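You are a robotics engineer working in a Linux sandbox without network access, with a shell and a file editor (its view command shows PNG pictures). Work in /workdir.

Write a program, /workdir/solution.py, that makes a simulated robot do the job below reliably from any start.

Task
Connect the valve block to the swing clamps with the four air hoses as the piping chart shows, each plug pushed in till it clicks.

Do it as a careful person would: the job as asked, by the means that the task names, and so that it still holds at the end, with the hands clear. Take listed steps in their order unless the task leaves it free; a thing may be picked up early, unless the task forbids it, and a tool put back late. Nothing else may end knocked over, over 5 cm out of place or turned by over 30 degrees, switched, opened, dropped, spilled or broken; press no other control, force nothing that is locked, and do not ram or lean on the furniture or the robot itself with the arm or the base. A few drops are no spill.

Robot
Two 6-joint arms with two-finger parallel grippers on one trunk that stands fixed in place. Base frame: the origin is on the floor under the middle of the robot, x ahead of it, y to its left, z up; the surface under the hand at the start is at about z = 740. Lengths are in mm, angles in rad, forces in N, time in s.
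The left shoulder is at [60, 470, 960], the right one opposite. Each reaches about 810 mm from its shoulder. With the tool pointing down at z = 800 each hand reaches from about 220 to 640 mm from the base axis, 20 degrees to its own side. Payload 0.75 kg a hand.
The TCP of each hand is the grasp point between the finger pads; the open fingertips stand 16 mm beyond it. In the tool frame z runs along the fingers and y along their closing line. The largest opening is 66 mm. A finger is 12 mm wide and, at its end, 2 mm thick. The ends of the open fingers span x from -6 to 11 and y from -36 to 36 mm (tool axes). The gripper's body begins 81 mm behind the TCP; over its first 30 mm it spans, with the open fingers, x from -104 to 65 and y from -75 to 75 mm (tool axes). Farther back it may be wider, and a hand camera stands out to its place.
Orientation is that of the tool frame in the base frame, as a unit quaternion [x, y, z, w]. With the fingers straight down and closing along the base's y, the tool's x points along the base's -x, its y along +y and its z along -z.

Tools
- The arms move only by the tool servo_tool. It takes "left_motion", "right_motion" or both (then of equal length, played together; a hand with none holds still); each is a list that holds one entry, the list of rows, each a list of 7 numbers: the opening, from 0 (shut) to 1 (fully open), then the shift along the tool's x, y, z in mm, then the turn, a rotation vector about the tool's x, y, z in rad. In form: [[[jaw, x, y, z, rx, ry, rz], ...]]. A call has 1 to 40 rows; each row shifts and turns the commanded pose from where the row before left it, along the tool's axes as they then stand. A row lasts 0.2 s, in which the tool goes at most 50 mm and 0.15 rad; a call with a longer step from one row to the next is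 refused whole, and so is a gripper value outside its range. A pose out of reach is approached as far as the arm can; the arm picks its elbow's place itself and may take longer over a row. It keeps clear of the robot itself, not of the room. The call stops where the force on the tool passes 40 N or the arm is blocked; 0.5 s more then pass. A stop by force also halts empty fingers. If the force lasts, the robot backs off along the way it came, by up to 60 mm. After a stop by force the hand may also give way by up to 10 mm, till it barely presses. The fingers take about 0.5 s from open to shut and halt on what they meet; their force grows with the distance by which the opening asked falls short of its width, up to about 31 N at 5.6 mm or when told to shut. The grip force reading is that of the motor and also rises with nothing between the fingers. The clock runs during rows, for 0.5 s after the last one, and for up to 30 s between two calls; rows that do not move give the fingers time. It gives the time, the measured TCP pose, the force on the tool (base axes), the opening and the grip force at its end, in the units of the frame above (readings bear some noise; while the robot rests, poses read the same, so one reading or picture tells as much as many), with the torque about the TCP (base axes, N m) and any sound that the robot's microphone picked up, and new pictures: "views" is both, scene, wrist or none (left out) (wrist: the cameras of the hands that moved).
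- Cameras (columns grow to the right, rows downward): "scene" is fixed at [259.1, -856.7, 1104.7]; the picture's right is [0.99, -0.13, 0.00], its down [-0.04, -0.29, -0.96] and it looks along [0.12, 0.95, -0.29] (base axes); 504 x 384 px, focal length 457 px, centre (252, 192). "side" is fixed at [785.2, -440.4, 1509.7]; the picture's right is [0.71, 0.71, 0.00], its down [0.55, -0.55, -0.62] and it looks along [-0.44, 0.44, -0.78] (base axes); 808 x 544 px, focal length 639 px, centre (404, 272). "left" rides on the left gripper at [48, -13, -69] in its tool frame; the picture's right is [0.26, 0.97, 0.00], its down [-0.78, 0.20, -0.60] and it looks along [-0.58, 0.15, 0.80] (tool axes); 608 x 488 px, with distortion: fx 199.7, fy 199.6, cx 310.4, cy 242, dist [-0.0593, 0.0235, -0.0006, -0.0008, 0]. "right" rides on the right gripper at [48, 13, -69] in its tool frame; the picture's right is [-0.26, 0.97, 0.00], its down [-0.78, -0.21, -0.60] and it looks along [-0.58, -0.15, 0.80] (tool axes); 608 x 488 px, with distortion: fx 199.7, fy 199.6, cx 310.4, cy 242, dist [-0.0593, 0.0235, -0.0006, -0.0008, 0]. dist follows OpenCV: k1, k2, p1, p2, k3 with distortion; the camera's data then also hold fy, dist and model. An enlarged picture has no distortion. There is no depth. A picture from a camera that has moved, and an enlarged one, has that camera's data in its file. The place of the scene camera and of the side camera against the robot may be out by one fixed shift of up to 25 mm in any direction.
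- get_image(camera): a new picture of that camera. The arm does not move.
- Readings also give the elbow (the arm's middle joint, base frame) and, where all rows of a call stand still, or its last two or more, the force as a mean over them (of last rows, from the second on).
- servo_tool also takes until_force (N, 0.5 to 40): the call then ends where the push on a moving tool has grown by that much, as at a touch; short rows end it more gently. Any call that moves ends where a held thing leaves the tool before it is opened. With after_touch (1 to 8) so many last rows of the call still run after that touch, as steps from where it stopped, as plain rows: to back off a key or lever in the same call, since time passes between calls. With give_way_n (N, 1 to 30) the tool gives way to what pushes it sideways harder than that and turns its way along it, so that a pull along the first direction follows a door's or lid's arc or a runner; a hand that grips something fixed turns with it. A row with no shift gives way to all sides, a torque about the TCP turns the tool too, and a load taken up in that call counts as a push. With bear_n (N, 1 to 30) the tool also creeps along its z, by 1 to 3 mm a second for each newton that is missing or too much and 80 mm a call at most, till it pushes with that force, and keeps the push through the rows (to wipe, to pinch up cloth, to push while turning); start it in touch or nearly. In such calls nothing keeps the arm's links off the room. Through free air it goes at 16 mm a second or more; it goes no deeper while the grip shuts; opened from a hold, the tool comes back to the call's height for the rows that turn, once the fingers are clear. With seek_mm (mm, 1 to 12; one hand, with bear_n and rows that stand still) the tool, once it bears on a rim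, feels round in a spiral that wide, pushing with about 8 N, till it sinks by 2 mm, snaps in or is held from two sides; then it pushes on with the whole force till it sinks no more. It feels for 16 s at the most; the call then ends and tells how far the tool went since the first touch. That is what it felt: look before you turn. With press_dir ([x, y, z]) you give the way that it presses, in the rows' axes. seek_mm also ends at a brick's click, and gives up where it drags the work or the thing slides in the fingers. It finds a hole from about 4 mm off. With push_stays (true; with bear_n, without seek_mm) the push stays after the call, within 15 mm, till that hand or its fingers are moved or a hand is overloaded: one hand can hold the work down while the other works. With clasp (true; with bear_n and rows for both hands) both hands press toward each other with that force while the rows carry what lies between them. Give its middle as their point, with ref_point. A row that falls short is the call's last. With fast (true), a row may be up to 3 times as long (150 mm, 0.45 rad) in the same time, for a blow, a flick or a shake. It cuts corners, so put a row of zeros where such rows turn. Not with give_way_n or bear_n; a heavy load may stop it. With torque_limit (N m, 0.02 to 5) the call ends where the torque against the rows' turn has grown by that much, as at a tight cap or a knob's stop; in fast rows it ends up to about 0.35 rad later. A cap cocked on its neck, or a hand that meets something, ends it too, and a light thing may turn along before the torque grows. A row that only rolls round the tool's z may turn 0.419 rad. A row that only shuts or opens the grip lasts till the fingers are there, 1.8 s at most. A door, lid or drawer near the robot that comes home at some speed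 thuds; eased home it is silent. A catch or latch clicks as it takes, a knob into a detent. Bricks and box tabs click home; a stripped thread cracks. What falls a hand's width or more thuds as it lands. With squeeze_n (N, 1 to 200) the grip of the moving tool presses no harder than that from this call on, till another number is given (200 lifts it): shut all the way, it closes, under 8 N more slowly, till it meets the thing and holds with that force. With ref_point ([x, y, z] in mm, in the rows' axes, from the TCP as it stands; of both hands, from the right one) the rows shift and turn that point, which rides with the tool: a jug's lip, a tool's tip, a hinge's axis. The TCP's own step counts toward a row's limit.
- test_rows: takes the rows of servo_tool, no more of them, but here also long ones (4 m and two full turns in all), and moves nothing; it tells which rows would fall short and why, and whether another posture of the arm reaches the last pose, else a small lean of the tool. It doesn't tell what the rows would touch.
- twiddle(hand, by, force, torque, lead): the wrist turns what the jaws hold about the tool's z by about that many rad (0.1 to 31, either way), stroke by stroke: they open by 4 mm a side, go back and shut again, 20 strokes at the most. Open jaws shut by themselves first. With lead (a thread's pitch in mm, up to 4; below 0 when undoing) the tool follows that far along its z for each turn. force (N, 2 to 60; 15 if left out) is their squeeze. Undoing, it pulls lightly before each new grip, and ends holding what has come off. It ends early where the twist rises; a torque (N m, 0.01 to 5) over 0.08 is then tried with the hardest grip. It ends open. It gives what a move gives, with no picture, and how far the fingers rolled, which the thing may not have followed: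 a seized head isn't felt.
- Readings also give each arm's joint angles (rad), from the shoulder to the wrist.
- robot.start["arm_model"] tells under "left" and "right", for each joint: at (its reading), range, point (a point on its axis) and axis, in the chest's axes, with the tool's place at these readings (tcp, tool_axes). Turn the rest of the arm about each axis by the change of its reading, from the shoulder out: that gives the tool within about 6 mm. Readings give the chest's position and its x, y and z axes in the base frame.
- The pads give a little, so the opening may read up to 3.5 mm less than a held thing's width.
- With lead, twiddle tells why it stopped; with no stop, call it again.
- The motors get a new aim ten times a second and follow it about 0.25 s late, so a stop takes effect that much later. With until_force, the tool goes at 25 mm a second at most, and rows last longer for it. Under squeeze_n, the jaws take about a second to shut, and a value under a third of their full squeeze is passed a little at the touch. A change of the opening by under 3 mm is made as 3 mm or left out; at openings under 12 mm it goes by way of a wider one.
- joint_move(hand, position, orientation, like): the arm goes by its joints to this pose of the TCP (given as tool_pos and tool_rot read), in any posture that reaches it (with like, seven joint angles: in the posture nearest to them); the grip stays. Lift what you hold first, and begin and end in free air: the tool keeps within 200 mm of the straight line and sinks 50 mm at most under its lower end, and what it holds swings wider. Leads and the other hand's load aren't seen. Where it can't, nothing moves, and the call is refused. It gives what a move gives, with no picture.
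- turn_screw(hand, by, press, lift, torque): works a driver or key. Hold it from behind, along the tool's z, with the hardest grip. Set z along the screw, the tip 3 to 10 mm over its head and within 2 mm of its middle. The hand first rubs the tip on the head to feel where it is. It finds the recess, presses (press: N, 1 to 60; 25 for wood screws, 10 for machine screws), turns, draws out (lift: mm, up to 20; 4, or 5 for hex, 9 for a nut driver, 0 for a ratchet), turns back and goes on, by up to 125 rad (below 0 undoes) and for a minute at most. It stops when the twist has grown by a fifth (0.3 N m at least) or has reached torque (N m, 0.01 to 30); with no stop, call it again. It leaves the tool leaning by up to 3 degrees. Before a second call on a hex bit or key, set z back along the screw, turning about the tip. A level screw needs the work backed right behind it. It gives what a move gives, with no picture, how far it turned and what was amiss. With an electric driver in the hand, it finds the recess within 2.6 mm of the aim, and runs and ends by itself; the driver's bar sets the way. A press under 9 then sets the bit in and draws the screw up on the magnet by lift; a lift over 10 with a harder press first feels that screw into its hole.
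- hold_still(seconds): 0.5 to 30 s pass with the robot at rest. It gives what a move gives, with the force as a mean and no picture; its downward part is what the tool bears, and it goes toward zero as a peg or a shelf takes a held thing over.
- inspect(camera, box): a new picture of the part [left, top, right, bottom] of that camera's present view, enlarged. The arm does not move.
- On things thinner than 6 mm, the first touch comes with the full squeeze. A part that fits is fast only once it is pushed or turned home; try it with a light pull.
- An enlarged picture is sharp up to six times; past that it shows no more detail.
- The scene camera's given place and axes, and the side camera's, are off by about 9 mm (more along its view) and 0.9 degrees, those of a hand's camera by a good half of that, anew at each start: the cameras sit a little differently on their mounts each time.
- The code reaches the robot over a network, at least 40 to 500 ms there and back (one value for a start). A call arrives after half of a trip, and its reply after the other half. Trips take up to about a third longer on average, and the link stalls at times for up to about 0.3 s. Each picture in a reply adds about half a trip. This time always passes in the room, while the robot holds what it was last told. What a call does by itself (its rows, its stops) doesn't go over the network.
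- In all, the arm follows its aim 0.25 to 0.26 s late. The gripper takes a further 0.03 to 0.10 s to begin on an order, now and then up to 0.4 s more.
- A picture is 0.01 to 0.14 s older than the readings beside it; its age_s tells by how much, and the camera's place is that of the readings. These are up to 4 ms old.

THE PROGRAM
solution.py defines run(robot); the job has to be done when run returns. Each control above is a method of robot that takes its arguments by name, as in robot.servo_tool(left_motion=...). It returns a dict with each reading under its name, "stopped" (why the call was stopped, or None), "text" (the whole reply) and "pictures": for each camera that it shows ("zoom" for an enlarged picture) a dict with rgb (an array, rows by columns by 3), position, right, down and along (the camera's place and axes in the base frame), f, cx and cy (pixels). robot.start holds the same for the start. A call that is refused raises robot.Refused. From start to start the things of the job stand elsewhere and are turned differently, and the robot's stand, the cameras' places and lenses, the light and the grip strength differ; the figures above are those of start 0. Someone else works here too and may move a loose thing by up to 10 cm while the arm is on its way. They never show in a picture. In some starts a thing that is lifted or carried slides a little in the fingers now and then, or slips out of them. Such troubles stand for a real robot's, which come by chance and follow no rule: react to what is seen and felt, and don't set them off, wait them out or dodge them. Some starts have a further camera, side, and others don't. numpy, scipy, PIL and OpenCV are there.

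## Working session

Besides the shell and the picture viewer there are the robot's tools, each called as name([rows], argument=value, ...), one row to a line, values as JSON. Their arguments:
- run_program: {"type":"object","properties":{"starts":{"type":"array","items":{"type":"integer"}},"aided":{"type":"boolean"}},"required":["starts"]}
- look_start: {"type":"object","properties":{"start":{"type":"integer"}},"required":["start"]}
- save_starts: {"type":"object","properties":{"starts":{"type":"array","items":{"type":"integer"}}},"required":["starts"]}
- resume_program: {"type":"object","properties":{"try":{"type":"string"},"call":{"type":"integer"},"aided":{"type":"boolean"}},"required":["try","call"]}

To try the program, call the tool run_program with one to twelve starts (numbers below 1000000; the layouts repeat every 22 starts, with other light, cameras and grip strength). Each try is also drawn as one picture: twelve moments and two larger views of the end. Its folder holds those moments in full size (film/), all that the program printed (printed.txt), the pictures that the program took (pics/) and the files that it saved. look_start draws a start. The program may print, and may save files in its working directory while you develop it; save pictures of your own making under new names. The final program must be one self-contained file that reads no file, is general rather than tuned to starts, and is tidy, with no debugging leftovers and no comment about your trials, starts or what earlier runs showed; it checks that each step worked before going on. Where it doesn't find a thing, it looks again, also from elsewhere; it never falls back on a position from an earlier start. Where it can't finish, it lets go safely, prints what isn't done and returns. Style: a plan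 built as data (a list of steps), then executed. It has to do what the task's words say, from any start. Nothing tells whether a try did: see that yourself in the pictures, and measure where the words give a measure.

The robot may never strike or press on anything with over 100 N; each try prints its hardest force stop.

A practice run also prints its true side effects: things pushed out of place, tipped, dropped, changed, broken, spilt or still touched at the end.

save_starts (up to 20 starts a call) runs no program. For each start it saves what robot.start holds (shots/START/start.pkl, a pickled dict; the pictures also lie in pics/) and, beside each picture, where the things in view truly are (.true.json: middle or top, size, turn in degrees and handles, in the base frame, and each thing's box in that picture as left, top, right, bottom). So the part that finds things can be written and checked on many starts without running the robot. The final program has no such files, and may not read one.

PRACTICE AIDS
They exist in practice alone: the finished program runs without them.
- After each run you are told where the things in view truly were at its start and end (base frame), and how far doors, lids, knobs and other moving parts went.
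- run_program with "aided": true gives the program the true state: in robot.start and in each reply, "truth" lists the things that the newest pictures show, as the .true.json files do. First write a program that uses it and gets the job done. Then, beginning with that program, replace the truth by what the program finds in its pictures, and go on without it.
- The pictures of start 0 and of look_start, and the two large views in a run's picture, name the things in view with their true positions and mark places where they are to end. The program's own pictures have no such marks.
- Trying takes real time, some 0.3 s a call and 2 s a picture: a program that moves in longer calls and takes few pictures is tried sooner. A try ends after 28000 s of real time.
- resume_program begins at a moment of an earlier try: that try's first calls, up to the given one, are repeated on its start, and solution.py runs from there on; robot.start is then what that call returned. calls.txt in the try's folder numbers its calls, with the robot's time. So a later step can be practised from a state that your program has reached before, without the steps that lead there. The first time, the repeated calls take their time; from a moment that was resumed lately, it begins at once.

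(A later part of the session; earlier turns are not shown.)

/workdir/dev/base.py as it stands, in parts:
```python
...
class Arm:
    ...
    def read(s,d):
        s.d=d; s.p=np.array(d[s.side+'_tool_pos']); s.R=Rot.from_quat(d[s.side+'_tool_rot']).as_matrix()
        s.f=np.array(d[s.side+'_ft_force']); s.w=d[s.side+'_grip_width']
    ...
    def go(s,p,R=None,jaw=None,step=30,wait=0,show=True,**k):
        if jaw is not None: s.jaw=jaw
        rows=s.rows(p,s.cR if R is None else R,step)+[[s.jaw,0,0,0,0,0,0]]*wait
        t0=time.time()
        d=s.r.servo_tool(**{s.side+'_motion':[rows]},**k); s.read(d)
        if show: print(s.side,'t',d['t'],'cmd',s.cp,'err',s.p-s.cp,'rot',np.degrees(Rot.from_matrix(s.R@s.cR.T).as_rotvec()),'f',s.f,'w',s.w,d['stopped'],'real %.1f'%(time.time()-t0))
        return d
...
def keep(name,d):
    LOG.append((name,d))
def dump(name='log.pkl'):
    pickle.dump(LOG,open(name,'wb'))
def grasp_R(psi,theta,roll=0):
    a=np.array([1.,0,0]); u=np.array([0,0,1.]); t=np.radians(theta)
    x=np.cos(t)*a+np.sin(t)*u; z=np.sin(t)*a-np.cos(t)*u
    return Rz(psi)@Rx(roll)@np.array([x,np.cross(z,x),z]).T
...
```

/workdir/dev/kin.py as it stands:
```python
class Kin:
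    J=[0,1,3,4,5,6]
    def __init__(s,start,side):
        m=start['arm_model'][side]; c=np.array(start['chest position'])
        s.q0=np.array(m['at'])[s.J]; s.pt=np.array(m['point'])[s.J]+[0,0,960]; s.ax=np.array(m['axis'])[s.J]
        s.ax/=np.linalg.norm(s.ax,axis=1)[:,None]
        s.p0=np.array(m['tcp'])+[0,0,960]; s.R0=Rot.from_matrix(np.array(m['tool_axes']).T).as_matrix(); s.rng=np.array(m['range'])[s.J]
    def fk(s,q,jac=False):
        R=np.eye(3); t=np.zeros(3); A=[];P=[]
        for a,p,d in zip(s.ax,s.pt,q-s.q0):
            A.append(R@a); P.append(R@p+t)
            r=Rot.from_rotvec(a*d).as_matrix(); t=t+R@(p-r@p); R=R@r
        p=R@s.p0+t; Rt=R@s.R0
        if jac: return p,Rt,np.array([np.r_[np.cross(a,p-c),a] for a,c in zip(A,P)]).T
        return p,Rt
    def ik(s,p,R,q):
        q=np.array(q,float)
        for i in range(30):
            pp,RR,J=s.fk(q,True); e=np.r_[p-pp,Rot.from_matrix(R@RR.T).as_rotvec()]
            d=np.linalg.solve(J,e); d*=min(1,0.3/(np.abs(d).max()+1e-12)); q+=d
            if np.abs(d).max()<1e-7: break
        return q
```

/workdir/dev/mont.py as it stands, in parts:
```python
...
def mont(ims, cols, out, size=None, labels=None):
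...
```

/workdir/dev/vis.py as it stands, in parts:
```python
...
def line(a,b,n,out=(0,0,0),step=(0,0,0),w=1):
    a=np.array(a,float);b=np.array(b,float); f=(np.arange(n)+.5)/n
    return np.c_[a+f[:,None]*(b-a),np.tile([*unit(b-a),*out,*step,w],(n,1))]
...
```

```bash
cd /workdir; cat > dev/plot.py <<'EOF'
import numpy as np, cv2
COL=[(200,60,0),(0,0,220),(0,150,0),(150,0,150),(0,140,200),(90,90,90),(200,180,0),(0,0,0)]
def plot(series,title='',size=(450,300),lines=True,equal=False):
    im=np.full((size[1],size[0],3),255,np.uint8)
    X=np.concatenate([np.asarray(s[0],float) for s in series]); Y=np.concatenate([np.asarray(s[1],float) for s in series])
    x0,x1,y0,y1=X.min(),X.max()+1e-9,Y.min(),Y.max()+1e-9
    f=lambda x,y:(int(40+(x-x0)/(x1-x0)*(size[0]-50)),int(size[1]-20-(y-y0)/(y1-y0)*(size[1]-45)))
    if y0<0<y1: cv2.line(im,f(x0,0),f(x1,0),(200,200,200))
    if x0<0<x1: cv2.line(im,f(0,y0),f(0,y1),(200,200,200))
    for k,(x,y) in enumerate(series):
        P=[f(a,b) for a,b in zip(x,y)]
        for i,p in enumerate(P):
            cv2.circle(im,p,2,COL[k%8],-1)
            if i and lines: cv2.line(im,P[i-1],p,COL[k%8],1,cv2.LINE_AA)
    for t,p in ((title,(45,14)),('%.3g'%y1,(0,30)),('%.3g'%y0,(0,size[1]-20)),('%.3g'%x0,(35,size[1]-4)),('%.3g'%x1,(size[0]-45,size[1]-4))): cv2.putText(im,t,p,0,.42,(0,0,0),1,cv2.LINE_AA)
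    return im
EOF
cat > dev/m8.py <<'EOF'
import sys; sys.path.insert(0,'dev')
exec(open('dev/base.py').read()); exec(open('dev/kin.py').read())
from plot import plot; from mont import mont
ims=[]
for a,side in enumerate(('left','right')):
    S=[[] for i in range(6)]; T=[[] for i in range(6)]
    for st in (0,1,2):
        log=pickle.load(open('runs/010_start%d/log.pkl'%st,'rb')); K=Kin(log[0][1],side); E=[];TAU=[];Q=[]
        for n,(c,d) in log[2:]:
            q=np.array(d[side+'_joint angles'])[K.J]; qc=K.ik(*c[a],q); qa=K.ik(np.array(d[side+'_tool_pos']),Rot.from_quat(d[side+'_tool_rot']).as_matrix(),q)
            J=K.fk(qa,True)[2]; TAU.append(J.T@np.r_[np.array(d[side+'_ft_force'])/1000,d[side+'_moment']]); E.append(qc-qa); Q.append((qc,qa,q))
        E=np.array(E);TAU=np.array(TAU);Q=np.array(Q)
        print(side,st,'q',Q[0,2],'ik-read',(Q[:,1]-Q[:,2]).mean(0)*1000,(Q[:,1]-Q[:,2]).std(0)*1000)
        print('  K',np.array([np.polyfit(E[:,i],TAU[:,i],1) for i in range(6)]).T)
        for i in range(6): S[i].append(((Q[:,0,i]-Q[0,0,i])*1000,E[:,i]*1000)); T[i].append((E[:,i]*1000,TAU[:,i]))
    ims+=[plot(S[i],'%s j%d err(mrad) vs cmd'%(side,i),(320,260)) for i in range(6)]+[plot(T[i],'tau vs err',(320,260),False) for i in range(6)]
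mont(ims,6,'v/a.png')
EOF
python3 dev/m8.py
```

```text
left 0 q [ 0.89  0.32  1.76 -0.58  0.78 -1.87] ik-read [-0.17 -0.28  0.07  0.17 -0.03 -0.41] [0.71 0.87 1.24 1.42 1.41 1.82]
  K [[ -21.51 -119.92 -118.2   -48.94  -44.07  -10.59]
 [   0.05    0.28   -0.29   -0.06   -0.05   -0.04]]
left 1 q [ 0.89  0.32  1.77 -0.57  0.78 -1.88] ik-read [-0.06  0.23 -0.55  0.37  0.34 -0.5 ] [0.62 0.9  1.15 1.42 1.42 1.58]
  K [[ -27.34 -101.66 -139.7   -39.85  -43.85   -0.54]
 [   0.01    0.07    0.09   -0.1    -0.06    0.  ]]
left 2 q [ 0.89  0.32  1.77 -0.58  0.78 -1.87] ik-read [ 0.01 -0.21  0.43 -0.13 -0.4  -0.08] [0.63 0.85 1.06 1.45 1.29 1.55]
  K [[ -38.13 -105.23 -130.08  -51.    -36.88   -9.89]
 [   0.08    0.46   -0.4    -0.12    0.06   -0.02]]
right 0 q [ 0.75  0.18  2.01 -0.59  0.65 -1.96] ik-read [ 0.03  0.13 -0.66 -0.05  0.39  0.17] [0.78 0.77 1.07 1.76 1.21 2.18]
  K [[ -34.45 -106.4  -125.23  -30.18   -6.57    0.65]
 [   0.03    0.13   -0.17   -0.1    -0.1     0.  ]]
right 1 q [ 0.75  0.18  2.01 -0.6   0.64 -1.96] ik-read [-0.25  0.2  -0.08  0.14 -0.02 -0.38] [0.85 0.76 0.95 1.6  1.4  1.8 ]
  K [[ -48.14 -100.24 -119.38  -38.63  -24.88   -5.17]
 [   0.06    0.28   -0.33   -0.02   -0.08   -0.02]]
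right 2 q [ 0.75  0.18  2.01 -0.62  0.65 -1.94] ik-read [-0.43 -0.09  0.27  0.03 -0.23 -0.15] [0.82 0.72 0.84 1.7  1.24 2.02]
  K [[ -35.67 -104.02 -107.11  -28.31   -3.13   -4.32]
 [   0.01   -0.23   -0.29    0.46   -0.11   -0.05]]
```

View /workdir/v/a.png

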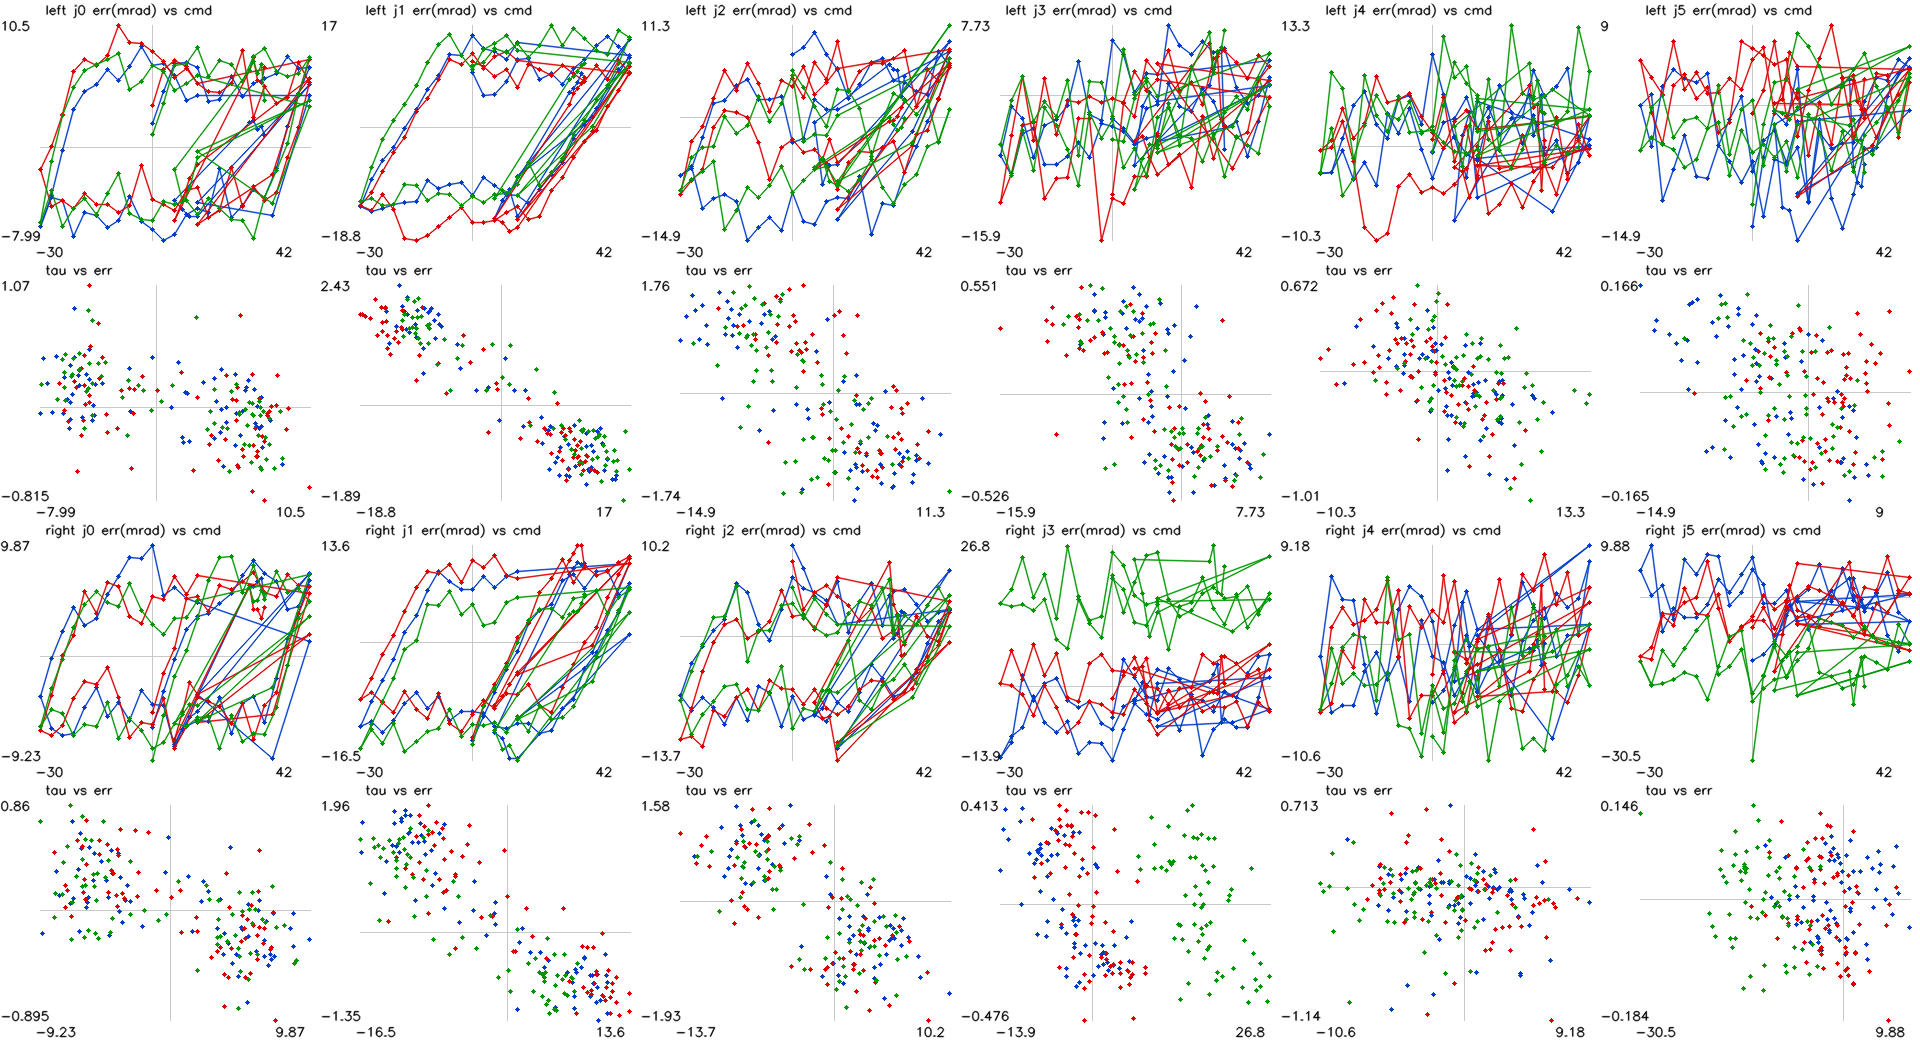

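```bash
cd /workdir; cat > dev/m9.py <<'EOF'
import sys; sys.path.insert(0,'dev')
exec(open('dev/base.py').read()); exec(open('dev/kin.py').read())
np.set_printoptions(precision=1,suppress=True,linewidth=200)
a=0;side='left'
log=pickle.load(open('runs/010_start0/log.pkl','rb')); K=Kin(log[0][1],side)
q0=None
for n,(c,d) in log[2:]:
    q=np.array(d[side+'_joint angles'])[K.J]; qc=K.ik(*c[a],q); R=Rot.from_quat(d[side+'_tool_rot']).as_matrix(); qa=K.ik(np.array(d[side+'_tool_pos']),R,q)
    if q0 is None: q0=qc
    p,RR=K.fk(q)
    print('%5.0f'%((qc-q0)[0]*1000),(q-q0)*1000,(qa-q0)*1000,np.array(d[side+'_tool_pos'])-p,Rot.from_matrix(R@RR.T).as_rotvec()*1000,d['chest position'],d['chest axes'][0])
EOF
python3 dev/m9.py | head -48
```

```text
    0 [-1.2 -8.6 -8.2  3.5  0.9 12.5] [-2.  -9.  -7.7  2.6  0.6 13.4] [0.3 0.4 0.1] [-0.1 -0.6  1. ] [0.1, -0.1, 960.0] [1.0, 0.0, 0.0]
    3 [-1.2 -3.6 -5.2  5.5 -1.1 10.5] [-1.8 -2.2 -5.6  6.7  0.3  8.8] [-0.   0.4 -0.7] [2.2 1.9 0.3] [0.1, -0.1, 960.0] [1.0, 0.0, 0.0]
    6 [-0.2  0.4 -3.2  8.5  2.9 10.5] [-1.2  0.6 -4.4 11.2  2.9  6.6] [ 0.2 -0.1  0.1] [-0.3  1.2 -1.1] [0.1, -0.1, 960.0] [1.0, 0.0, 0.0]
    9 [ 1.8  0.4  1.8 10.5  2.9 10.5] [ 1.8  1.4  1.3 10.5  3.7 11.1] [ 0.   0.1 -0.3] [0.8 0.6 0.9] [0.1, -0.1, 960.0] [1.0, 0.0, 0.0]
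   12 [ 5.8  2.4  3.8 12.5 12.9 10.5] [ 5.1  0.8  6.2 13.  10.   7.9] [-0.1  0.2  0.1] [-0.8 -0.  -2.6] [0.1, -0.1, 960.0] [1.0, 0.0, 0.0]
   15 [10.8  3.4 12.8 10.5  9.9 22.5] [11.1  3.5 12.7  7.3 10.7 25.6] [0.3 0.2 0.2] [ 1.  -1.9  1.1] [0.1, -0.1, 960.0] [1.0, 0.0, 0.0]
   18 [13.8 10.4 13.8 12.5 14.9 22.5] [13.9 10.2 14.  12.5 16.7 21. ] [-0.2  0.3  0. ] [ 2.2  0.6 -0.6] [0.1, -0.1, 960.0] [1.0, 0.0, 0.0]
   21 [13.8 12.4 13.8 17.5 16.9 22.5] [14.9 12.2 14.2 16.5 17.9 25.7] [-0.4 -0.1  0. ] [ 0.  -0.3  1.7] [0.1, -0.1, 960.0] [1.0, 0.0, 0.0]
   24 [19.8 17.4 15.8 19.5 21.9 27.5] [19.6 17.  16.8 18.1 20.8 28.2] [0.1 0.1 0. ] [-0.  -0.9 -0.5] [0.1, -0.1, 960.0] [1.0, 0.0, 0.0]
   27 [20.8 17.4 20.8 22.5 21.9 29.5] [21.5 17.3 22.5 22.3 18.7 31.1] [-0.4 -0.4 -0.4] [-2.  -0.1 -0.9] [0.1, -0.1, 960.0] [1.0, 0.0, 0.0]
   30 [24.8 19.4 26.8 24.5 24.9 31.5] [24.1 18.8 25.7 24.8 24.6 29.5] [ 0.4 -0.2  0.6] [-0.8 -0.8 -1.1] [0.1, -0.1, 960.0] [1.0, 0.0, 0.0]
   33 [27.8 19.4 27.8 31.5 28.9 31.5] [26.7 19.4 29.8 32.2 26.4 29.9] [-0.   0.4 -0.6] [-0.   1.1 -1.1] [0.1, -0.1, 960.0] [1.0, 0.0, 0.0]
   36 [27.8 23.4 29.8 38.5 31.9 31.5] [28.2 20.9 33.2 36.8 27.5 33.1] [-0.3 -0.2  0.3] [-2.9 -1.9 -1.8] [0.1, -0.1, 960.0] [1.0, 0.0, 0.0]
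   39 [31.8 24.4 31.8 39.5 35.9 32.5] [32.2 25.6 31.  39.  38.1 33.8] [-0.1  0.1 -0.3] [1.9 0.5 1.4] [0.1, -0.1, 960.0] [1.0, 0.0, 0.0]
   42 [34.8 30.4 36.8 39.5 37.9 38.5] [35.1 30.4 35.6 40.1 38.7 37.7] [ 0.  -0.3  0.3] [-0.2 -0.1 -0.4] [0.1, -0.1, 960.0] [1.0, 0.0, 0.0]
   39 [34.8 30.4 36.8 39.5 40.9 38.5] [34.4 29.4 36.7 41.9 40.7 35.4] [-0.1 -0.1  0.3] [-0.8  1.1 -1.2] [0.1, -0.1, 960.0] [1.0, 0.0, 0.0]
   36 [34.8 30.4 36.8 39.5 37.9 38.5] [34.2 29.5 36.4 42.8 38.9 35. ] [-0.2  0.1  0.3] [-0.2  1.9 -0.4] [0.1, -0.1, 960.0] [1.0, 0.0, 0.0]
   33 [34.8 30.4 36.8 34.5 31.9 38.5] [34.8 29.9 36.5 35.9 32.3 37.6] [-0.1 -0.1  0.2] [-0.5  0.6  0.1] [0.1, -0.1, 960.0] [1.0, 0.0, 0.0]
   30 [34.8 30.4 36.8 32.5 31.9 38.5] [34.3 29.5 36.7 33.7 30.9 34.7] [ 0.1 -0.2  0.4] [-0.5  0.1 -2.7] [0.1, -0.1, 960.0] [1.0, 0.0, 0.0]
   27 [31.8 30.4 36.8 25.5 23.9 38.5] [30.7 28.8 37.7 27.7 23.6 36.8] [-0.   0.4  0.3] [-1.   1.1  0.7] [0.1, -0.1, 960.0] [1.0, 0.0, 0.0]
   24 [27.8 30.4 34.8 24.5 21.9 36.5] [29.  29.8 34.4 23.2 23.7 37.6] [-0.2 -0.2  0.4] [ 1.  -0.9 -0.2] [0.1, -0.1, 960.0] [1.0, 0.0, 0.0]
   21 [26.8 30.4 34.8 22.5 17.9 31.5] [27.1 29.  35.2 22.8 17.3 31.3] [-0.1 -0.2  0.5] [-1.4 -0.6 -0.6] [0.1, -0.1, 960.0] [1.0, 0.0, 0.0]
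   18 [20.8 28.4 24.8 17.5 10.9 24.5] [19.9 28.4 25.1 19.2 11.3 19.5] [-0.   0.4 -0.2] [ 2.   1.6 -2.4] [0.1, -0.1, 960.0] [1.0, 0.0, 0.0]
   15 [20.8 26.4 24.8 13.5  9.9 25.5] [20.7 27.7 24.8 13.7 11.8 25.7] [-0.1  0.5 -0.6] [2.5 1.4 1.3] [0.1, -0.1, 960.0] [1.0, 0.0, 0.0]
   12 [17.8 24.4 19.8 17.5 16.9 17.5] [17.3 23.4 21.7 16.4 13.6 16.6] [0.1 0.  0. ] [-1.  -1.1 -2.4] [0.1, -0.1, 960.0] [1.0, 0.0, 0.0]
    9 [13.8 21.4 19.8 13.5  9.9 15.5] [14.8 20.2 19.2 13.8  9.9 15.5] [-0.2 -0.6  0.7] [-1.6 -0.9 -0.9] [0.1, -0.1, 960.0] [1.0, 0.0, 0.0]
    6 [13.8 16.4 19.8  8.5  5.9 15.5] [13.5 15.7 19.  11.4  4.9 11.9] [-0.  -0.5  0.4] [-1.7  0.9 -1.8] [0.1, -0.1, 960.0] [1.0, 0.0, 0.0]
    3 [10.8 12.4 15.8  6.5  2.9 15.5] [11.  11.4 15.7  7.   3.2 15.3] [-0.1 -0.1  0.5] [-0.8 -0.3  0. ] [0.1, -0.1, 960.0] [1.0, 0.0, 0.0]
    0 [ 6.8 10.4 10.8  3.5  2.9  6.5] [ 7.1 11.3  9.1  3.4  3.6  6.2] [ 0.2 -0.4  0.1] [ 0.3 -0.3 -0.4] [0.1, -0.1, 960.0] [1.0, 0.0, 0.0]
   -3 [ 3.8  7.4  8.8  1.5 -1.1  5.5] [ 3.4  6.3 10.7  0.  -2.6  5.5] [0.  0.3 0.1] [ 0.1 -0.9 -1.1] [0.1, -0.1, 960.0] [1.0, 0.0, 0.0]
   -6 [ -1.2   3.4   5.8   1.5 -11.1  -1.5] [ -1.8   3.5   6.2   0.8 -10.2   0.2] [ 0.1  0.5 -0.2] [0.7 0.2 2.1] [0.1, -0.1, 960.0] [1.0, 0.0, 0.0]
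   -9 [ -3.2   2.4   1.8  -3.5 -10.1  -5.5] [ -2.7   1.2   4.4  -3.8 -10.4  -4.6] [-0.6  0.3 -0.2] [ 0.6  0.6 -0.1] [0.1, -0.1, 960.0] [1.0, 0.0, 0.0]
  -12 [ -5.2  -3.6   0.8  -3.5 -13.1  -5.5] [ -5.1  -3.1   2.9  -5.3 -15.6  -3.9] [-0.1  0.1 -0.7] [ 0.2 -0.3 -0.8] [0.1, -0.1, 960.0] [1.0, 0.0, 0.0]
  -15 [ -8.2  -3.6  -3.2  -8.5 -13.1  -5.5] [ -9.1  -2.5  -4.8  -7.4 -10.7  -7.2] [ 0.3  0.4 -0.2] [1.9 1.2 1.1] [0.1, -0.1, 960.0] [1.0, 0.0, 0.0]
  -18 [-12.2  -4.6  -8.2 -10.5 -15.1 -14.5] [-12.4  -5.5  -8.7 -10.4 -16.2 -14.8] [ 0.2 -0.3  0.6] [-1.8 -1.2 -0.5] [0.1, -0.1, 960.0] [1.0, 0.0, 0.0]
  -21 [-14.2  -8.6 -10.2 -17.5 -18.1 -14.5] [-13.3  -8.1 -11.2 -17.3 -17.4 -14. ] [-0.2 -0.4  0.1] [-0.1  0.1 -0. ] [0.1, -0.1, 960.0] [1.0, 0.0, 0.0]
  -24 [-19.2 -11.6 -12.2 -19.5 -24.1 -14.5] [-19.4 -10.4 -13.  -19.8 -23.5 -13.5] [ 0.2  0.  -0.3] [0.5 0.3 1.1] [0.1, -0.1, 960.0] [1.0, 0.0, 0.0]
  -27 [-22.2 -11.6 -22.2 -19.5 -24.1 -28.5] [-22.6 -13.  -21.1 -18.2 -24.1 -28.3] [-0.2  0.3  0.2] [-1.   0.7  1.2] [0.1, -0.1, 960.0] [1.0, 0.0, 0.0]
  -30 [-22.2 -17.6 -22.2 -24.5 -29.1 -28.5] [-23.2 -16.8 -23.  -23.4 -27.  -30. ] [ 0.2  0.5 -0.3] [1.9 1.4 1.2] [0.1, -0.1, 960.0] [1.0, 0.0, 0.0]
  -27 [-22.2 -17.6 -22.2 -24.5 -24.1 -24.5] [-22.8 -18.3 -20.8 -25.8 -24.1 -22.5] [ 0.1  0.6 -0.1] [ 0.3 -0.3  1.7] [0.1, -0.1, 960.0] [1.0, 0.0, 0.0]
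  -24 [-22.2 -17.6 -22.2 -22.5 -24.1 -22.5] [-23.7 -18.5 -21.5 -21.4 -24.9 -26.2] [0.3 0.5 0.2] [ 0.6  0.2 -1.5] [0.1, -0.1, 960.0] [1.0, 0.0, 0.0]
  -21 [-22.2 -17.6 -22.2 -15.5 -25.1 -24.5] [-24.2 -17.7 -22.7 -14.2 -25.5 -25. ] [0.6 0.5 0.1] [-1.2  0.4  1.9] [0.1, -0.1, 960.0] [1.0, 0.0, 0.0]
  -18 [-22.2 -17.6 -19.2 -14.5 -25.1 -22.5] [-22.8 -17.7 -20.1 -14.7 -24.  -21. ] [0.3 0.2 0.3] [-0.4 -0.3  2.2] [0.1, -0.1, 960.0] [1.0, 0.0, 0.0]
  -15 [-21.2 -17.6 -19.2 -12.5 -18.1 -15.5] [-20.4 -17.9 -18.9 -12.4 -17.4 -17.6] [-0.4 -0.1  0. ] [ 1.6  0.2 -2.2] [0.1, -0.1, 960.0] [1.0, 0.0, 0.0]
  -12 [-19.2 -17.6 -15.2 -10.5 -13.1 -15.5] [-18.7 -18.2 -16.6 -10.9 -12.8 -15.6] [ 0.2 -0.5  0.8] [-1.1 -1.5 -0.7] [0.1, -0.1, 960.0] [1.0, 0.0, 0.0]
   -9 [-15.2 -17.6 -10.2 -12.5 -15.1  -5.5] [-14.8 -17.5 -11.2 -12.8 -14.1  -4.6] [ 0.  -0.2  0.3] [-0.2 -0.4  0.6] [0.1, -0.1, 960.0] [1.0, 0.0, 0.0]
   -6 [-12.2 -17.6  -8.2  -3.5 -11.1  -3.5] [-12.9 -18.1  -8.2  -4.  -11.6  -4.5] [0.3 0.2 0.3] [ 0.1 -0.8 -0.6] [0.1, -0.1, 960.0] [1.0, 0.0, 0.0]
   -3 [-10.2 -15.6  -5.2  -1.5  -6.1  -3.5] [-11.7 -14.9  -5.6  -0.2  -5.4  -4. ] [ 0.3  0.5 -0.3] [0.4 1.3 2. ] [0.1, -0.1, 960.0] [1.0, 0.0, 0.0]Exception ignored on flushing sys.stdout:
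BrokenPipeError: [Errno 32] Broken pipe
```

```bash
cd /workdir; cat > dev/e8.py <<'EOF'
def run(robot):
    keep('start',{k:v for k,v in robot.start.items() if k!='pictures'})
    a=Arm(robot,'left'); K=Kin(robot.start,'left')
    a.go([300,300,900],grasp_R(100,0),jaw=0)
    for G,p in ((grasp_R(100,0),[280,330,770]),(grasp_R(0,30),[280,330,770]),(grasp_R(90,30),[280,330,770]),(grasp_R(0,30,30),[280,330,770])):
        a.go([p[0],p[1],850],G); a.go(p,G)
        for dv in ([0,0,-15],[0,0,-10],[0,0,-10],[0,0,-10],[8,0,0],[0,8,0],[-16,0,0],[0,-16,0],[8,8,10],[0,0,10],[0,0,10],[0,0,15]):
            d=a.go(a.cp+dv,wait=4); keep('m',(a.cp.copy(),a.cR.copy(),d))
            if d['stopped']: dump(); return
        a.go([p[0],p[1],850],G)
    dump()
EOF
cat dev/base.py dev/kin.py dev/e8.py > solution.py
```

```text
(no output)
```

run_program(starts=[0])

```text
start 0: the program ran to its end; ended at 8 s after 5 calls; force stops 1, the hardest at 44 N; side effects: none; picture: runs/011_start0/film.png
truly, at the start (base frame, mm): red air hose middle [419.0, -2.0, 743.0]; red hose plug middle [458.0, 240.0, 747.0], turned 63.0 degrees; red hose plug middle [381.0, -244.0, 747.0], turned 33.0 degrees; blue air hose middle [336.0, -2.0, 745.0]; blue hose plug middle [371.0, 239.0, 747.0], turned 44.0 degrees; blue hose plug middle [281.0, -242.0, 747.0], turned -95.0 degrees; yellow air hose middle [452.0, -127.0, 744.0]; yellow hose plug middle [410.0, 114.0, 747.0], turned -71.0 degrees; yellow hose plug middle [475.0, -371.0, 747.0], turned 70.0 degrees; green air hose middle [310.0, -125.0, 743.0]; green hose plug middle [306.0, 118.0, 747.0], turned -174.0 degrees; green hose plug middle [317.0, -368.0, 747.0], turned 158.0 degrees
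truly, at the end (base frame, mm): red air hose middle [419.0, -2.0, 743.0]; red hose plug middle [458.0, 240.0, 747.0], turned 63.0 degrees; red hose plug middle [381.0, -244.0, 747.0], turned 33.0 degrees; blue air hose middle [336.0, -2.0, 745.0]; blue hose plug middle [371.0, 239.0, 747.0], turned 44.0 degrees; blue hose plug middle [281.0, -242.0, 747.0], turned -95.0 degrees; yellow air hose middle [452.0, -127.0, 744.0]; yellow hose plug middle [410.0, 114.0, 747.0], turned -71.0 degrees; yellow hose plug middle [475.0, -371.0, 747.0], turned 70.0 degrees; green air hose middle [310.0, -125.0, 743.0]; green hose plug middle [306.0, 118.0, 747.0], turned -174.0 degrees; green hose plug middle [317.0, -368.0, 747.0], turned 158.0 degrees
left t 3.0 cmd [300. 300. 900.] err [-0.3 -5.   1.4] rot [-0.35  0.29  0.23] f [ 4.6 -4.2 -0.7] w 0.0 None real 2.2
left t 4.2 cmd [280. 330. 850.] err [ 1.3 -5.5  4.1] rot [-1.09 -0.58 -0.02] f [ 0.2 -1.1  2.3] w 0.0 None real 1.0
left t 5.4 cmd [280. 330. 770.] err [ 4.8 -6.2  2.8] rot [-1.09 -0.58 -0.02] f [ 0.9 -1.7  1.9] w 0.0 None real 1.0
left t 7.0 cmd [280. 330. 755.] err [ 4.9 -6.3  3.5] rot [-1.09 -0.58  0.14] f [-0.2 -1.9  2.1] w 0.0 None real 1.6
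left t 8.1 cmd [280. 330. 745.] err [ 7.2 -6.3 11.7] rot [-1.31 -0.85  0.39] f [-0.8 -0.1  0.7] w 0.0 stopped in row 3 (left hand): the force on the tool passed its limit at 44 N (the readings are from after the stop); the commanded pose is now the measured one real 1.0
```

```bash
cd /workdir; cat runs/011_start0/printed.txt | cut -c1-150 | head -32; cat > dev/m10.py <<'EOF'
import sys; sys.path.insert(0,'dev')
exec(open('dev/base.py').read()); exec(open('dev/kin.py').read())
from plot import plot; from mont import mont
side='left'
log=pickle.load(open('runs/011_start0/log.pkl','rb')); K=Kin(log[0][1],side); E=[];TAU=[]
for n,(cp,cR,d) in log[1:]:
    q=np.array(d[side+'_joint angles'])[K.J]; qc=K.ik(cp,cR,q)
    J=K.fk(q,True)[2]; TAU.append(J.T@np.r_[np.array(d[side+'_mean force'])/1000,d[side+'_moment']]); E.append(qc-q)
E=np.array(E);TAU=np.array(TAU)
print(np.array([np.polyfit(E[:,i],TAU[:,i],1) for i in range(6)]).T)
mont([plot([(E[k:k+12,i]*1000,TAU[k:k+12,i]) for k in range(0,len(E),12)],'j%d'%i,(500,400)) for i in range(6)],3,'v/a.png')
EOF
python3 dev/m10.py
```

```text
left t 3.0 cmd [300. 300. 900.] err [-0.3 -5.   1.4] rot [-0.35  0.29  0.23] f [ 4.6 -4.2 -0.7] w 0.0 None real 2.2
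left t 4.2 cmd [280. 330. 850.] err [ 1.3 -5.5  4.1] rot [-1.09 -0.58 -0.02] f [ 0.2 -1.1  2.3] w 0.0 None real 1.0
left t 5.4 cmd [280. 330. 770.] err [ 4.8 -6.2  2.8] rot [-1.09 -0.58 -0.02] f [ 0.9 -1.7  1.9] w 0.0 None real 1.0
left t 7.0 cmd [280. 330. 755.] err [ 4.9 -6.3  3.5] rot [-1.09 -0.58  0.14] f [-0.2 -1.9  2.1] w 0.0 None real 1.6
left t 8.1 cmd [280. 330. 745.] err [ 7.2 -6.3 11.7] rot [-1.31 -0.85  0.39] f [-0.8 -0.1  0.7] w 0.0 stopped in row 3 (left hand): the force on the t
[[ -97.53 -215.26   -7.74   21.26  -53.15    3.41]
 [  -0.32    0.46   -0.9     0.57   -0.35   -0.03]]
```

View /workdir/v/a.png

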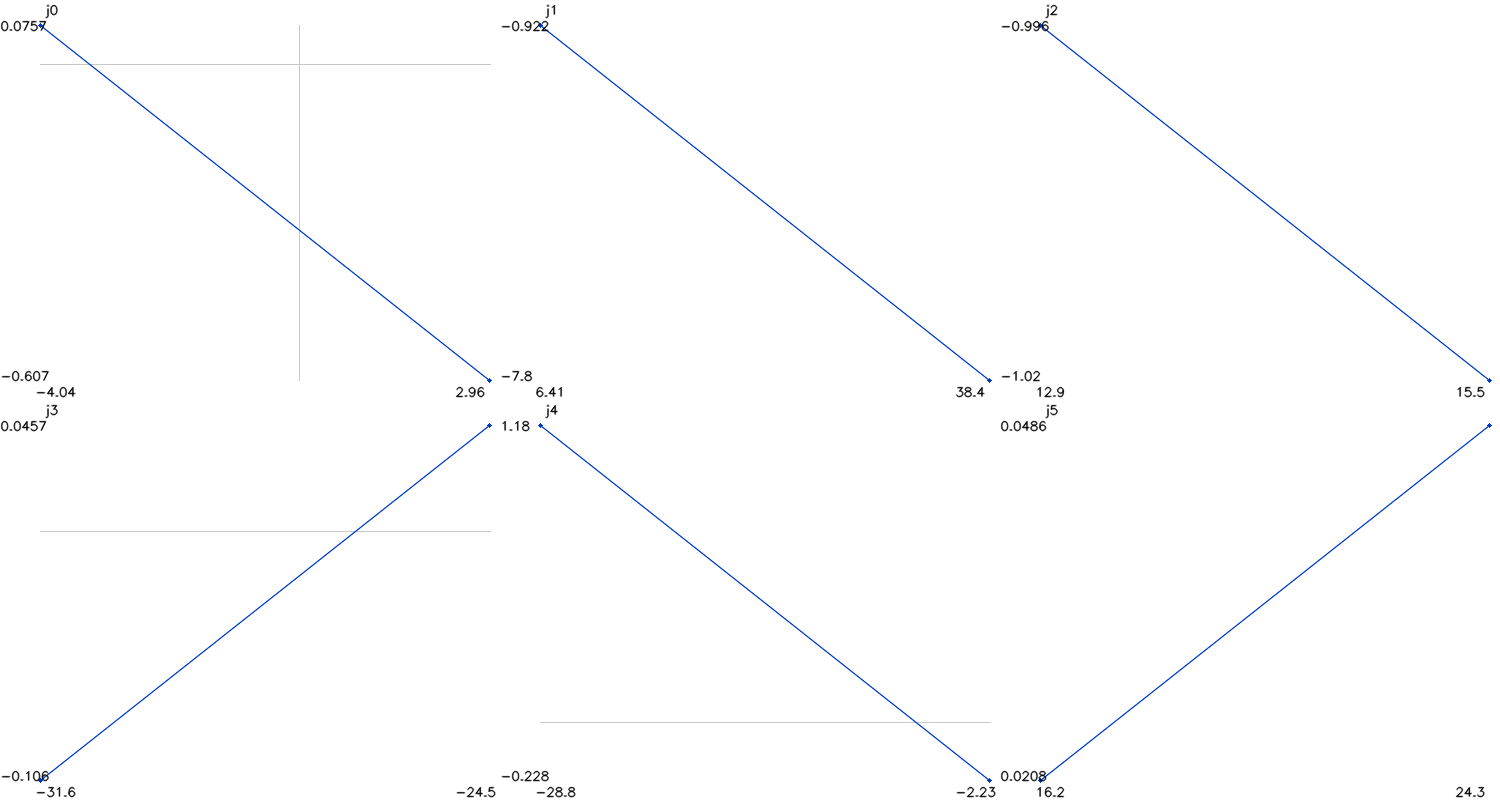

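```bash
cd /workdir; cat > dev/e8.py <<'EOF'
def run(robot):
    keep('start',{k:v for k,v in robot.start.items() if k!='pictures'})
    a=Arm(robot,'left'); K=Kin(robot.start,'left')
    def jm(p,R):
        t0=time.time(); d=robot.joint_move(hand='left',position=[float(x) for x in p],orientation=[float(x) for x in Rot.from_matrix(R).as_quat()]); a.read(d); a.cp=np.array(p,float); a.cR=R
        print('jm',d['t'],a.p-a.cp,np.degrees(Rot.from_matrix(a.R@a.cR.T).as_rotvec()),d['stopped'],time.time()-t0)
    jm([300,300,900],grasp_R(100,0))
    a.go(a.cp,jaw=0,wait=3)
    for G,p in ((grasp_R(100,0),[330,330,770]),(grasp_R(0,30),[330,330,768]),(grasp_R(90,30),[480,330,768])):
        a.go([p[0],p[1],850],G); a.go(p,G)
        for i in range(14):
            d=a.go(a.cp+[0,0,-2.5],wait=3); keep('m',(a.cp.copy(),a.cR.copy(),d))
            if d['stopped']: dump(); return
            if a.f[2]>18: break
        for dv in ([5,0,0],[5,0,0],[-10,0,0],[0,5,0],[0,5,0],[0,-10,0],[-5,0,0],[-5,0,0],[10,0,0],[0,-5,0],[0,-5,0],[0,10,0]):
            d=a.go(a.cp+dv,wait=3); keep('m',(a.cp.copy(),a.cR.copy(),d))
            if d['stopped']: dump(); return
        a.go([p[0],p[1],850],G)
    dump()
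EOF
cat dev/base.py dev/kin.py dev/e8.py > solution.py
```

```text
(no output)
```

run_program(starts=[0])

```text
start 0: the program ran to its end; ended at 117 s after 82 calls; force stops 0; side effects: none; picture: runs/012_start0/film.png
truly, at the start (base frame, mm): red air hose middle [419.0, -2.0, 743.0]; red hose plug middle [458.0, 240.0, 747.0], turned 63.0 degrees; red hose plug middle [381.0, -244.0, 747.0], turned 33.0 degrees; blue air hose middle [336.0, -2.0, 745.0]; blue hose plug middle [371.0, 239.0, 747.0], turned 44.0 degrees; blue hose plug middle [281.0, -242.0, 747.0], turned -95.0 degrees; yellow air hose middle [452.0, -127.0, 744.0]; yellow hose plug middle [410.0, 114.0, 747.0], turned -71.0 degrees; yellow hose plug middle [475.0, -371.0, 747.0], turned 70.0 degrees; green air hose middle [310.0, -125.0, 743.0]; green hose plug middle [306.0, 118.0, 747.0], turned -174.0 degrees; green hose plug middle [317.0, -368.0, 747.0], turned 158.0 degrees
truly, at the end (base frame, mm): red air hose middle [419.0, -2.0, 743.0]; red hose plug middle [458.0, 240.0, 747.0], turned 63.0 degrees; red hose plug middle [381.0, -244.0, 747.0], turned 33.0 degrees; blue air hose middle [336.0, -2.0, 745.0]; blue hose plug middle [371.0, 239.0, 747.0], turned 44.0 degrees; blue hose plug middle [281.0, -242.0, 747.0], turned -95.0 degrees; yellow air hose middle [452.0, -127.0, 744.0]; yellow hose plug middle [410.0, 114.0, 747.0], turned -71.0 degrees; yellow hose plug middle [475.0, -371.0, 747.0], turned 70.0 degrees; green air hose middle [310.0, -125.0, 743.0]; green hose plug middle [306.0, 118.0, 747.0], turned -174.0 degrees; green hose plug middle [317.0, -368.0, 747.0], turned 158.0 degrees
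0.28] f [-1.6  1.6  1.3] w 0.0 None real 0.7
left t 89.3 cmd [480.  330.  750.5] err [ 4.3  5.7 60.3] rot [-0.    0.75 -0.3 ] f [-1.  1.  1.] w 0.0 None real 0.7
left t 90.7 cmd [480. 330. 748.] err [ 4.6  5.5 58.7] rot [-0.    0.75 -0.3 ] f [-0.9  0.4  1.5] w 0.0 None real 0.7
left t 92.1 cmd [480.  330.  745.5] err [ 5.1  5.2 59.1] rot [-0.1   0.5  -0.29] f [0.9 0.  2.3] w 0.0 None real 1.2
left t 93.5 cmd [480. 330. 743.] err [ 4.9  5.5 59.9] rot [-0.1   0.5  -0.29] f [ 0.3 -0.8  1.6] w 0.0 None real 0.7
left t 94.9 cmd [480.  330.  740.5] err [ 4.7  5.7 60.3] rot [-0.08  0.52 -0.36] f [ 0.1 -1.2  2.1] w 0.0 None real 0.7
left t 96.3 cmd [480. 330. 738.] err [ 4.4  6.  60.8] rot [-0.08  0.52 -0.36] f [ 1.7 -0.7  1.5] w 0.0 None real 0.7
left t 97.7 cmd [480.  330.  735.5] err [ 3.8  6.4 59.2] rot [-0.    0.75 -0.3 ] f [-0.8  0.6  2.3] w 0.0 None real 1.1
left t 99.1 cmd [480. 330. 733.] err [ 3.7  6.2 59.3] rot [-0.    0.71 -0.15] f [0.6 0.8 3.1] w 0.0 None real 0.7
left t 100.5 cmd [485. 330. 733.] err [ 0.6  6.3 56.2] rot [ 0.18  0.85 -0.03] f [-6.1  3.3  2.4] w 0.0 None real 0.7
left t 101.9 cmd [490. 330. 733.] err [ 1.2  6.8 57.2] rot [ 0.18  0.85 -0.03] f [-6.2  3.5  2.9] w 0.0 None real 0.7
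left t 103.3 cmd [480. 330. 733.] err [ 4.1 10.4 50.4] rot [0.51 1.49 0.06] f [ 8.3 -3.2 -2.8] w 0.0 None real 1.1
left t 104.7 cmd [480. 335. 733.] err [ 1.7  6.9 48.2] rot [ 0.67  1.73 -0.21] f [ 7.2 -4.8 -4.1] w 0.0 None real 0.7
left t 106.0 cmd [480. 340. 733.] err [ 1.2  5.1 48.2] rot [ 0.61  1.64 -0.15] f [ 6.5 -5.1 -3.4] w 0.0 None real 0.7
left t 107.5 cmd [480. 330. 733.] err [ 0.7 12.3 50.4] rot [ 0.67  1.73 -0.21] f [-3.6  2.2 -1.2] w 0.0 None real 0.9
left t 108.8 cmd [475. 330. 733.] err [ 3.4 11.9 48.5] rot [0.67 1.65 0.11] f [ 7.6 -4.1 -3.8] w 0.0 None real 1.2
left t 110.2 cmd [470. 330. 733.] err [ 3.2 12.  49.4] rot [0.67 1.65 0.11] f [ 7.2 -2.6 -2.6] w 0.0 None real 1.0
left t 111.6 cmd [480. 330. 733.] err [ 2.2  7.7 56.9] rot [0.33 0.65 0.09] f [-7.9  3.2  1.7] w 0.0 None real 0.8
left t 113.0 cmd [480. 325. 733.] err [ 2.6 11.1 57.8] rot [0.41 0.84 0.31] f [-7.6  4.2  1. ] w 0.0 None real 0.7
left t 114.4 cmd [480. 320. 733.] err [ 2.3 12.  56.9] rot [ 0.41  0.92 -0.  ] f [-5.7  3.9  2.6] w 0.0 None real 0.8
left t 115.8 cmd [480. 330. 733.] err [ 3.8  6.7 54.5] rot [0.18 0.8  0.13] f [ 3.8 -3.1 -0.7] w 0.0 None real 1.1
left t 117.2 cmd [480. 330. 850.] err [ 2.5  8.1 45.5] rot [ 1.1   1.97 -0.14] f [-0.5 -0.4 -2.9] w 0.0 None real 0.8
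```

```bash
cd /workdir; cat runs/012_start0/printed.txt | cut -c1-130 | head -32; sed -i 's/011_/012_/; s/(E\[k:k+12,i\]\*1000,TAU\[k:k+12,i\]) for k in range(0,len(E),12)/(E[k:k+21,i]*1000,TAU[k:k+21,i]) for k in range(0,len(E),21)/' dev/m10.py
python3 dev/m10.py
```

```text
jm 2.2 [-1.9 -0.4 -5.5] [0.57 0.86 0.3 ] None 2.010169267654419
left t 4.0 cmd [300. 300. 900.] err [-2.1 -0.2 -5.6] rot [0.58 0.86 0.23] f [ 2.9 -3.4 -1.6] w 0.0 None real 1.6
left t 5.2 cmd [330. 330. 850.] err [-2.1 -1.3 -2. ] rot [0.06 0.25 0.39] f [ 0.8 -1.4  2.2] w 0.0 None real 1.2
left t 6.4 cmd [330. 330. 770.] err [-0.2 -1.4 -2.2] rot [0.06 0.25 0.3 ] f [-0.2 -2.   1.7] w 0.0 None real 1.2
left t 7.8 cmd [330.  330.  767.5] err [-0.4 -1.2 -1.8] rot [0.06 0.25 0.3 ] f [ 0.4 -0.1  2.6] w 0.0 None real 1.3
left t 9.4 cmd [330. 330. 765.] err [-0.6 -1.  -3.1] rot [0.06 0.25 0.3 ] f [-0.2 -0.7  2. ] w 0.0 None real 1.6
left t 10.8 cmd [330.  330.  762.5] err [-0.6 -1.1 -1.9] rot [0.06 0.25 0.3 ] f [ 0.5 -0.5  3.2] w 0.0 None real 1.2
left t 12.2 cmd [330. 330. 760.] err [-0.8 -0.9 -2.5] rot [0.06 0.25 0.3 ] f [ 0.1 -0.3  2. ] w 0.0 None real 1.5
left t 13.6 cmd [330.  330.  757.5] err [-0.7 -0.9 -0.8] rot [0.06 0.25 0.23] f [-0.1  0.4  8.4] w 0.0 None real 1.4
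left t 15.0 cmd [330. 330. 755.] err [-0.6 -0.9  1.6] rot [0.06 0.25 0.3 ] f [-2.9  0.9 16.3] w 0.0 None real 1.3
left t 16.4 cmd [330.  330.  752.5] err [-0.5 -0.8  4. ] rot [0.06 0.25 0.3 ] f [-5.   1.9 23.2] w 0.0 None real 1.4
left t 17.8 cmd [335.  330.  752.5] err [-5.5 -0.8  4. ] rot [ 0.06  0.25 -0.02] f [-10.6   3.4  25.7] w 0.0 None real 1.7
left t 19.1 cmd [340.  330.  752.5] err [-10.2  -1.1   4. ] rot [ 0.25  0.84 -0.34] f [-16.5   3.1  29.5] w 0.0 None real 1.2
left t 20.5 cmd [330.  330.  752.5] err [-0.4 -0.8  4. ] rot [ 0.06  0.25 -0.34] f [-4.1  1.4 24.5] w 0.0 None real 1.1
left t 21.9 cmd [330.  335.  752.5] err [-0.4 -5.6  4. ] rot [-0.15 -0.18 -0.34] f [-4.3 -2.  21.5] w 0.0 None real 0.9
left t 23.3 cmd [330.  340.  752.5] err [ -0.4 -10.4   4. ] rot [-0.46 -0.37 -0.59] f [-3.6 -5.9 19.3] w 0.0 None real 1.8
left t 24.7 cmd [330.  330.  752.5] err [-0.5 -0.7  4. ] rot [-0.16 -0.01 -0.34] f [-8.3  3.  24. ] w 0.0 None real 1.5
left t 26.1 cmd [325.  330.  752.5] err [ 4.4 -0.6  4.1] rot [-0.22 -0.26 -0.02] f [-0.7  0.8 21.6] w 0.0 None real 0.9
left t 27.5 cmd [320.  330.  752.5] err [ 9.1 -0.5  3.9] rot [-0.56 -1.02  0.14] f [ 3.4 -0.2 19.8] w 0.0 None real 1.2
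left t 28.9 cmd [330.  330.  752.5] err [-0.7 -0.8  3.8] rot [-0.13 -0.34  0.14] f [-7.2  2.  24.7] w 0.0 None real 1.7
left t 30.3 cmd [330.  325.  752.5] err [-0.7  4.   3.9] rot [0.07 0.09 0.39] f [-7.3  7.1 23.9] w 0.0 None real 0.9
left t 31.7 cmd [330.  320.  752.5] err [-0.7  9.2  3.8] rot [0.29 0.35 0.8 ] f [-9.3 11.8 31. ] w 0.0 None real 0.9
left t 33.1 cmd [330.  330.  752.5] err [-0.6 -0.7  3.8] rot [0.22 0.26 0.39] f [-4.3  0.9 25.1] w 0.0 None real 0.9
left t 34.5 cmd [330. 330. 850.] err [ -7.4   3.8 -10.7] rot [0.84 1.54 0.23] f [-2.3  0.6 -4. ] w 0.0 None real 1.3
left t 38.5 cmd [330. 330. 850.] err [-1.4  1.1 -5.2] rot [0.46 0.93 0.48] f [ 4.2 -2.1 -1.7] w 0.0 None real 2.8
left t 39.7 cmd [330. 330. 768.] err [-0.2  0.2 27.2] rot [0.16 0.2  0.28] f [ 1.9 -0.5  1.9] w 0.0 None real 1.6
left t 41.1 cmd [330.  330.  765.5] err [-0.7  0.5 29.5] rot [0.27 0.2  0.31] f [1.7 0.1 2.6] w 0.0 None real 1.0
left t 42.4 cmd [330. 330. 763.] err [-0.7  0.9 31.9] rot [0.27 0.34 0.31] f [ 2.3 -0.2  2.6] w 0.0 None real 1.1
left t 43.8 cmd [330.  330.  760.5] err [-1.   1.  34.3] rot [0.27 0.34 0.31] f [0.8 0.1 2.6] w 0.0 None real 1.3
left t 45.2 cmd [330. 330. 758.] err [-1.1  1.  36.7] rot [0.27 0.34 0.31] f [0.1 0.5 2.8] w 0.0 None real 1.7
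left t 46.0 cmd [330.  330.  755.5] err [-1.2  1.  39.1] rot [0.27 0.34 0.31] f [ 0.7 -0.2  1.9] w 0.0 None real 0.7
left t 47.4 cmd [330. 330. 753.] err [-1.5  1.  41.6] rot [0.27 0.34 0.31] f [ 0.5 -0.3  2.3] w 0.0 None real 1.2Traceback (most recent call last):
  File "/workdir/dev/m10.py", line 8, in <module>
    J=K.fk(q,True)[2]; TAU.append(J.T@np.r_[np.array(d[side+'_mean force'])/1000,d[side+'_moment']]); E.append(qc-q)
                                                     ~^^^^^^^^^^^^^^^^^^^^
KeyError: 'left_mean force'
```

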